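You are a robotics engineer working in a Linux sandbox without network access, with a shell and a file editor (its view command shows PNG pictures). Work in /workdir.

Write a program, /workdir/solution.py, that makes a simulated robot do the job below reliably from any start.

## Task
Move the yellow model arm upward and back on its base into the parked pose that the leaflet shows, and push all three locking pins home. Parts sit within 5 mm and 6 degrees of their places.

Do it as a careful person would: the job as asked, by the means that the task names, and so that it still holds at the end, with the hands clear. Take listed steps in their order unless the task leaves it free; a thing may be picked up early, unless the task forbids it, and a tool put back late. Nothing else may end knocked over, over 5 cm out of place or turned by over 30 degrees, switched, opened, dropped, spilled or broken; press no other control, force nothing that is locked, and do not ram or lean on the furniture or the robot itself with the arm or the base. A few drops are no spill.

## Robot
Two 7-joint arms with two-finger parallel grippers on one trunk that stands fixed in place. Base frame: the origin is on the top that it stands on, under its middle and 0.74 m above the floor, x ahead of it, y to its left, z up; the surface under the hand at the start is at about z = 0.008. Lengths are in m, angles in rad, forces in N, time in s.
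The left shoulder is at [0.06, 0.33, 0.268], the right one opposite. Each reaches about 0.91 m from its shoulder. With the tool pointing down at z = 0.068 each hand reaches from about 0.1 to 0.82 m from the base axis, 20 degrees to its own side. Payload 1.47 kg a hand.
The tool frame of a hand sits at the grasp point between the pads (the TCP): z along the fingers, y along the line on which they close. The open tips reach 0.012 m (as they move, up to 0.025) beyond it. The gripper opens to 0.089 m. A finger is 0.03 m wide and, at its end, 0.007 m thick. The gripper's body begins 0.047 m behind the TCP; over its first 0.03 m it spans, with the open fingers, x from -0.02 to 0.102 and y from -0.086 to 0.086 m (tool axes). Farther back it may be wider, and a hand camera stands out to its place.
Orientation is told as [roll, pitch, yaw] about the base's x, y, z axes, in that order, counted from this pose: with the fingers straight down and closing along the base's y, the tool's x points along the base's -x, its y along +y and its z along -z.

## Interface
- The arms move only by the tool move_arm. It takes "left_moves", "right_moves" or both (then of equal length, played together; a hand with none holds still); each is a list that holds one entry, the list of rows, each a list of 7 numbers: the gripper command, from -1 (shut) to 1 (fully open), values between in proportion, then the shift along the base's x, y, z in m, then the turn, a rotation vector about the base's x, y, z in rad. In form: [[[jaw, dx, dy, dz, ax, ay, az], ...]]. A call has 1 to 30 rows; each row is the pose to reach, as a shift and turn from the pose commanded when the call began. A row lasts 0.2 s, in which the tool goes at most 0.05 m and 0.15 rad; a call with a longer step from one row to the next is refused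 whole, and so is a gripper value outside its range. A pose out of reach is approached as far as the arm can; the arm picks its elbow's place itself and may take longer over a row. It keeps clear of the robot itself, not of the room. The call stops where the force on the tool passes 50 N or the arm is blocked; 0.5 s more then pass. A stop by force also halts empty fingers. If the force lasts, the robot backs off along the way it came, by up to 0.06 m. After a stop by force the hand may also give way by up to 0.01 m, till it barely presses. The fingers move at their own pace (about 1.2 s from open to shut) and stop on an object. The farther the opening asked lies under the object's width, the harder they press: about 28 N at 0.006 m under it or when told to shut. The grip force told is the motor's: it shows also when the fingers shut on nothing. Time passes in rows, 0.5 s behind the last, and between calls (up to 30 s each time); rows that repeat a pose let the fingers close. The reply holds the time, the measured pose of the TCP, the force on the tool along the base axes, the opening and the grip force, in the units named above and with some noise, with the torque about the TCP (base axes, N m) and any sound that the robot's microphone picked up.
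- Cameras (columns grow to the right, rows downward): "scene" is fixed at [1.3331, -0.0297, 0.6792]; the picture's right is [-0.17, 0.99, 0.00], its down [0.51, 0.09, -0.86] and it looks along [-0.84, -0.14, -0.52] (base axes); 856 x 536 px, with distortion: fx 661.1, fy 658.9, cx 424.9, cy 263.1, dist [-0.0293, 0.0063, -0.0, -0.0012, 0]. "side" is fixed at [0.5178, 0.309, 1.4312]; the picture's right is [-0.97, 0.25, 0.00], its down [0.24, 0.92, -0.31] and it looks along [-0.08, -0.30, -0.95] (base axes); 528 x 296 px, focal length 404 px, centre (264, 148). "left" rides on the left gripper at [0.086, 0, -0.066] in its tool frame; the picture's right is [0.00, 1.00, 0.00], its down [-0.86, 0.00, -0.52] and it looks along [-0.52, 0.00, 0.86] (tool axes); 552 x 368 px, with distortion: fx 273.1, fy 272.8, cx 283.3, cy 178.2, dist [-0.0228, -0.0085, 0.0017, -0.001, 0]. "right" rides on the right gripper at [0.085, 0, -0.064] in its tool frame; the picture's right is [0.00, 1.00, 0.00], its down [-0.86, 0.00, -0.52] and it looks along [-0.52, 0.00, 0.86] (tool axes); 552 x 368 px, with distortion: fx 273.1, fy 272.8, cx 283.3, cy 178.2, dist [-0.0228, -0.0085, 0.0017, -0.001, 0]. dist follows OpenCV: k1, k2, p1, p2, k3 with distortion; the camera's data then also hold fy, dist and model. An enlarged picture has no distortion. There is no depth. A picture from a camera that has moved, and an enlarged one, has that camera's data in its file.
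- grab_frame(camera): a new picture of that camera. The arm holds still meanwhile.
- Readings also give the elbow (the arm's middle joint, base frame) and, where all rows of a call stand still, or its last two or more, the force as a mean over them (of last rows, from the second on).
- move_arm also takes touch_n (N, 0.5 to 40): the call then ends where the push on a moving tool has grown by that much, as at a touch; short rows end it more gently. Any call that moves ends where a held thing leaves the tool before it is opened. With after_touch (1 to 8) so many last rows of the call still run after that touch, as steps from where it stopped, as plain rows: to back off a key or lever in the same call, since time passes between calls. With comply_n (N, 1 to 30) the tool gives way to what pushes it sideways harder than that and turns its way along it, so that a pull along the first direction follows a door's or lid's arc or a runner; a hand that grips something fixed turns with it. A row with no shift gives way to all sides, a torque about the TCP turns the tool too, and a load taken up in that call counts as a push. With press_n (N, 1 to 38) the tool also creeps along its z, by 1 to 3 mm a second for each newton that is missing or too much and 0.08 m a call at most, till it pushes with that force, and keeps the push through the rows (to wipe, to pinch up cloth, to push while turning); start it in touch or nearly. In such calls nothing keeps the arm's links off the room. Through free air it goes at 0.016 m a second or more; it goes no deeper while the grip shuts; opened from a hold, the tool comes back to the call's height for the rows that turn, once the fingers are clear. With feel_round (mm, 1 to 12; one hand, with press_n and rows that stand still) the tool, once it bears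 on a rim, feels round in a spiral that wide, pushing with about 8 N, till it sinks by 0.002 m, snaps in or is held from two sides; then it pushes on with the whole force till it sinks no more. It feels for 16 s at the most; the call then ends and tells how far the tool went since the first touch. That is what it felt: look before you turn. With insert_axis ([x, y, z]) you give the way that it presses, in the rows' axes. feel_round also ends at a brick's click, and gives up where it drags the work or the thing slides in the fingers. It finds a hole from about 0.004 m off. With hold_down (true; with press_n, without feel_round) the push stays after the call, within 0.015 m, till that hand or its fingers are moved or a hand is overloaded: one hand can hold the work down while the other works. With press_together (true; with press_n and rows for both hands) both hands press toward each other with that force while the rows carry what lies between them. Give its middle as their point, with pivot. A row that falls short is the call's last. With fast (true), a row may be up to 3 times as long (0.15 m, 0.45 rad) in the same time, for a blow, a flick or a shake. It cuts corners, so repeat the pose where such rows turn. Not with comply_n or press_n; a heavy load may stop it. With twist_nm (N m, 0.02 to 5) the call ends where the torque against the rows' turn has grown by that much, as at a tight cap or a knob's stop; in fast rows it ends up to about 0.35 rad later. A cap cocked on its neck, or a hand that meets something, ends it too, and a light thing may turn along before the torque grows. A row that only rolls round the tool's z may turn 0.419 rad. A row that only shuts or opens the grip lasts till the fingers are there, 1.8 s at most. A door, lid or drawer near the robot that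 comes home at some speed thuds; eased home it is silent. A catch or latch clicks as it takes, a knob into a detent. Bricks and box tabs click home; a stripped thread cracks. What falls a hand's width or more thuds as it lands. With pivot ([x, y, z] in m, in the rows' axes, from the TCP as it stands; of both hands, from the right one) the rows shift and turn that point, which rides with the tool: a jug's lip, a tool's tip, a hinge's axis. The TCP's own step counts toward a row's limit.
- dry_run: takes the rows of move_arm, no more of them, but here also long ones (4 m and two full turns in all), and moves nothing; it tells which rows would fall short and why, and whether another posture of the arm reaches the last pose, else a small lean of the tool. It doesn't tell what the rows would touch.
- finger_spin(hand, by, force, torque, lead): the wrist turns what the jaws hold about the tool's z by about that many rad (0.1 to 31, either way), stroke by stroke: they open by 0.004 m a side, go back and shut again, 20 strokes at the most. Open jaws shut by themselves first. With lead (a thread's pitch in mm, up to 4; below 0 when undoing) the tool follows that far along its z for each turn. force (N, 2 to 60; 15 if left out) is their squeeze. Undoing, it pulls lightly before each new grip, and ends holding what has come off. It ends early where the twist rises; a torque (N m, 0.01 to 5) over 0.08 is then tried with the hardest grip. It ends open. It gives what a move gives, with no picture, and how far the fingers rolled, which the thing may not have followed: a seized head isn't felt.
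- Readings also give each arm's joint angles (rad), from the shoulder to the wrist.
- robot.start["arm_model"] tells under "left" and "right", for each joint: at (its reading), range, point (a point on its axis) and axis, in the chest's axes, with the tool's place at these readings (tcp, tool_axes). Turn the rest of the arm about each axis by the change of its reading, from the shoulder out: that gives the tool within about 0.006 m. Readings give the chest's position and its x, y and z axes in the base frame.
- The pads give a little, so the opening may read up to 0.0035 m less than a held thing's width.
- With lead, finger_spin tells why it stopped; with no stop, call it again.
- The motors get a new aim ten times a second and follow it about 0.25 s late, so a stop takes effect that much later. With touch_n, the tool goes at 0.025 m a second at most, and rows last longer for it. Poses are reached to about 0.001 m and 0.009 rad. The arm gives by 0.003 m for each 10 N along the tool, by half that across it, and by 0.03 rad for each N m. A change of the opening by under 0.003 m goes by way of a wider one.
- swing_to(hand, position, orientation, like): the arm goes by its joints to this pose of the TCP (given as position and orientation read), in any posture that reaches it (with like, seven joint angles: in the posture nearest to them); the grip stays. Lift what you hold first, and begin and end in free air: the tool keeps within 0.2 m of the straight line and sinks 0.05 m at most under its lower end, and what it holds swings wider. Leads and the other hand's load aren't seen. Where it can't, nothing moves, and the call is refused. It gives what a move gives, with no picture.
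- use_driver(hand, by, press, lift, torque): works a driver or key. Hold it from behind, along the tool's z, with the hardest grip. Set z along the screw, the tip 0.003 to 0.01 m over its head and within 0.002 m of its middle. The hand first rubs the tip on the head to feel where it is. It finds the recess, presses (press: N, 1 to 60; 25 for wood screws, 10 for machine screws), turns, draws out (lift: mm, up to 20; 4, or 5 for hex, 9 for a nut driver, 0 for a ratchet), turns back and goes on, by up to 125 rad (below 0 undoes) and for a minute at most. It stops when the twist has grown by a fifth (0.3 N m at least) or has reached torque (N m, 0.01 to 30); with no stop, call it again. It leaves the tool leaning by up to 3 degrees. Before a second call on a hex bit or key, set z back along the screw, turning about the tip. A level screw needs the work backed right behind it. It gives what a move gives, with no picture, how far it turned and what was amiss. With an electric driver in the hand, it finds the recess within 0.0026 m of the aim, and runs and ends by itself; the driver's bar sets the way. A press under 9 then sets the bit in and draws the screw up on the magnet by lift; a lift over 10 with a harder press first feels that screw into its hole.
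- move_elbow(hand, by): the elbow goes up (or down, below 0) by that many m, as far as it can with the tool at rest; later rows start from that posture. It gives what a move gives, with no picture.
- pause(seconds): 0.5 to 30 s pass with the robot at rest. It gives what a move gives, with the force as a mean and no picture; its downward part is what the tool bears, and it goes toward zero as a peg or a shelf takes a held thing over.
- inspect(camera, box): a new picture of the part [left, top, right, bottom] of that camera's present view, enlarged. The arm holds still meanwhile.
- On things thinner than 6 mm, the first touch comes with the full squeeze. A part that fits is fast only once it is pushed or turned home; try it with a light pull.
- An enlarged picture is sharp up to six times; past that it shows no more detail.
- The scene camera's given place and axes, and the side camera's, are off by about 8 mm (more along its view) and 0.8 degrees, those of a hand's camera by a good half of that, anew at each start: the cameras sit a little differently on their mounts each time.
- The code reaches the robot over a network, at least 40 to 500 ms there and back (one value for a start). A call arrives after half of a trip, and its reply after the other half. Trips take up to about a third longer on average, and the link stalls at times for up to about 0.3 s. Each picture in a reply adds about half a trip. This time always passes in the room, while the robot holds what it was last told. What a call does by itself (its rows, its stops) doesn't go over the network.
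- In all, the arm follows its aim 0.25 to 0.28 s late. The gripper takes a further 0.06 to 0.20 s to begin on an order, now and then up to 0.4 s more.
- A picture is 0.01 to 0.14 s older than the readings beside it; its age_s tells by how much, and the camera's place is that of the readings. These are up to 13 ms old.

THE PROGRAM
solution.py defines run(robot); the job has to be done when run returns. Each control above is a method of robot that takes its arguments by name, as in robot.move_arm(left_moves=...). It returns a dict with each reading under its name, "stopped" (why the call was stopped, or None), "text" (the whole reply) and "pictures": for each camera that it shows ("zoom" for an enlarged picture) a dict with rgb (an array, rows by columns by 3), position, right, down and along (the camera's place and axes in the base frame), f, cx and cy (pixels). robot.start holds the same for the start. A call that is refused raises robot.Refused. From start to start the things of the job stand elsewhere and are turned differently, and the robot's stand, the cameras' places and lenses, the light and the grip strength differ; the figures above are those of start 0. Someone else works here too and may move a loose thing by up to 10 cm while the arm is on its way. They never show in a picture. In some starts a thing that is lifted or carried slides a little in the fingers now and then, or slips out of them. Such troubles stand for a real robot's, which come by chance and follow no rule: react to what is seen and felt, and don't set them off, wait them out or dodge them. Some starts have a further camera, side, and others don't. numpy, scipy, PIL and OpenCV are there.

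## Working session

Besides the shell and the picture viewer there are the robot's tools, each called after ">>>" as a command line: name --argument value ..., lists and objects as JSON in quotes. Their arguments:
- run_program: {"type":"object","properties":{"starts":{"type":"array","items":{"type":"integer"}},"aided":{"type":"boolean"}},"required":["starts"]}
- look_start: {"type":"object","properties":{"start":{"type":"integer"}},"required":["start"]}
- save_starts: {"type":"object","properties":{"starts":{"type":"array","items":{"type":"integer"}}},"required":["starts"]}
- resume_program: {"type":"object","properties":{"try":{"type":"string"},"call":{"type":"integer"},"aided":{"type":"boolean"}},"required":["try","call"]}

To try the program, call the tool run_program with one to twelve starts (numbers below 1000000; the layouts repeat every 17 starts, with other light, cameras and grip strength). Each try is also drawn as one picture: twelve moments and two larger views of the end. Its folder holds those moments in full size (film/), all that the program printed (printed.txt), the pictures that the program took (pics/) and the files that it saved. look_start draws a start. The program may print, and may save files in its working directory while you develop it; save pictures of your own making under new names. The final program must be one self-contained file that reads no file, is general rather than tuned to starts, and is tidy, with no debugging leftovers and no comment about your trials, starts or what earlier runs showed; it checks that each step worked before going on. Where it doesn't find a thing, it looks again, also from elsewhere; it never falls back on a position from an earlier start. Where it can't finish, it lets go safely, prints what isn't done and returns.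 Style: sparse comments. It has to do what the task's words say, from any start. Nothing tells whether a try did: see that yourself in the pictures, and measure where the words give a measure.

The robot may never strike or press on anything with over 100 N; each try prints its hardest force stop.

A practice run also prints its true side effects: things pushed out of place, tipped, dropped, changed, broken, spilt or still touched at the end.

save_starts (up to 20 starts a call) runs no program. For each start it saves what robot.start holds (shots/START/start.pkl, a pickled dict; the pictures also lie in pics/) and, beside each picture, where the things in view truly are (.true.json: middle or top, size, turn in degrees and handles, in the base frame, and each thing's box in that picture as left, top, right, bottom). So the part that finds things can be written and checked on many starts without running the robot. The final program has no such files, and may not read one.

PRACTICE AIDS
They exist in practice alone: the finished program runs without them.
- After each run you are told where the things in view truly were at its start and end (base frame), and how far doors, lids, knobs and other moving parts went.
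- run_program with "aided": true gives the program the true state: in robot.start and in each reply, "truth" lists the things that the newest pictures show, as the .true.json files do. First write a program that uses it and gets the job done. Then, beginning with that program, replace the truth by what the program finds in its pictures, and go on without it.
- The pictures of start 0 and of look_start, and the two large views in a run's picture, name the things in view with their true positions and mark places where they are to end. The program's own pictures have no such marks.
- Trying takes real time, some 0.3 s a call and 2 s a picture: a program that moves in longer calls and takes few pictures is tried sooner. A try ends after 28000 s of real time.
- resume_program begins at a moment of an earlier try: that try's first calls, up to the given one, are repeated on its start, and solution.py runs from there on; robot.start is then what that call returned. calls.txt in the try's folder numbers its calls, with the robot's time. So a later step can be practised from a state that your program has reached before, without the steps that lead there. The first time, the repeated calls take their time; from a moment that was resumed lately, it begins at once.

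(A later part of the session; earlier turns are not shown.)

View /workdir/dev/last_montage.png

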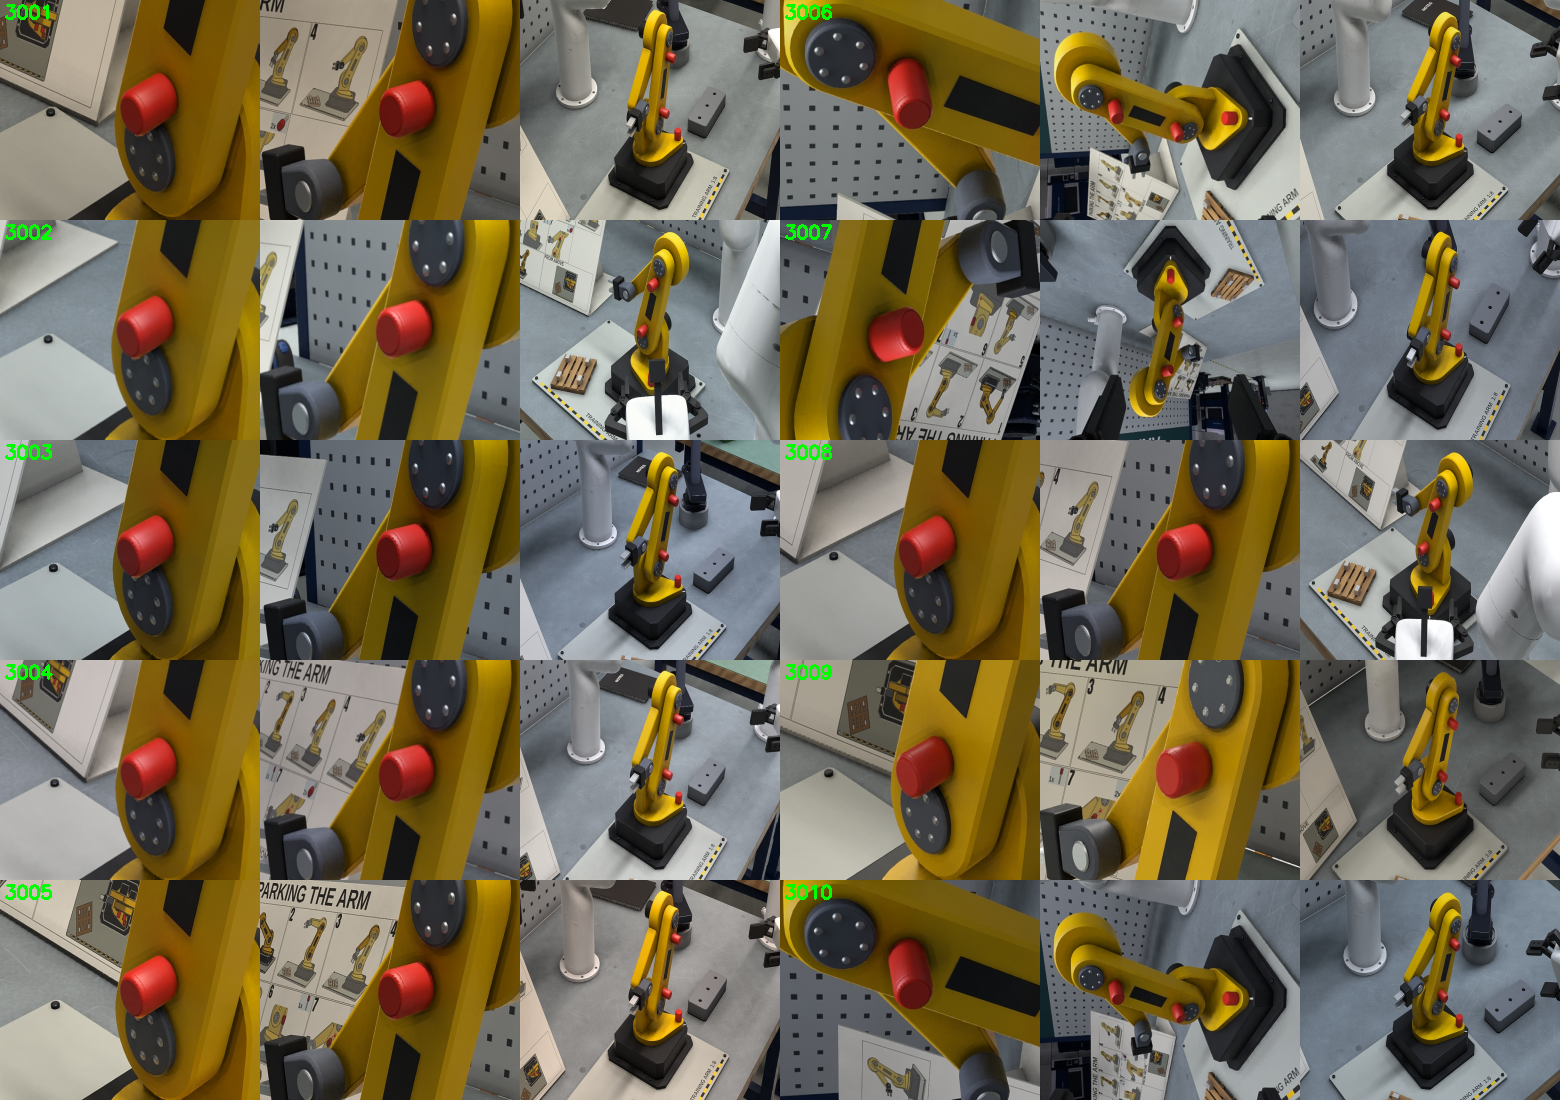

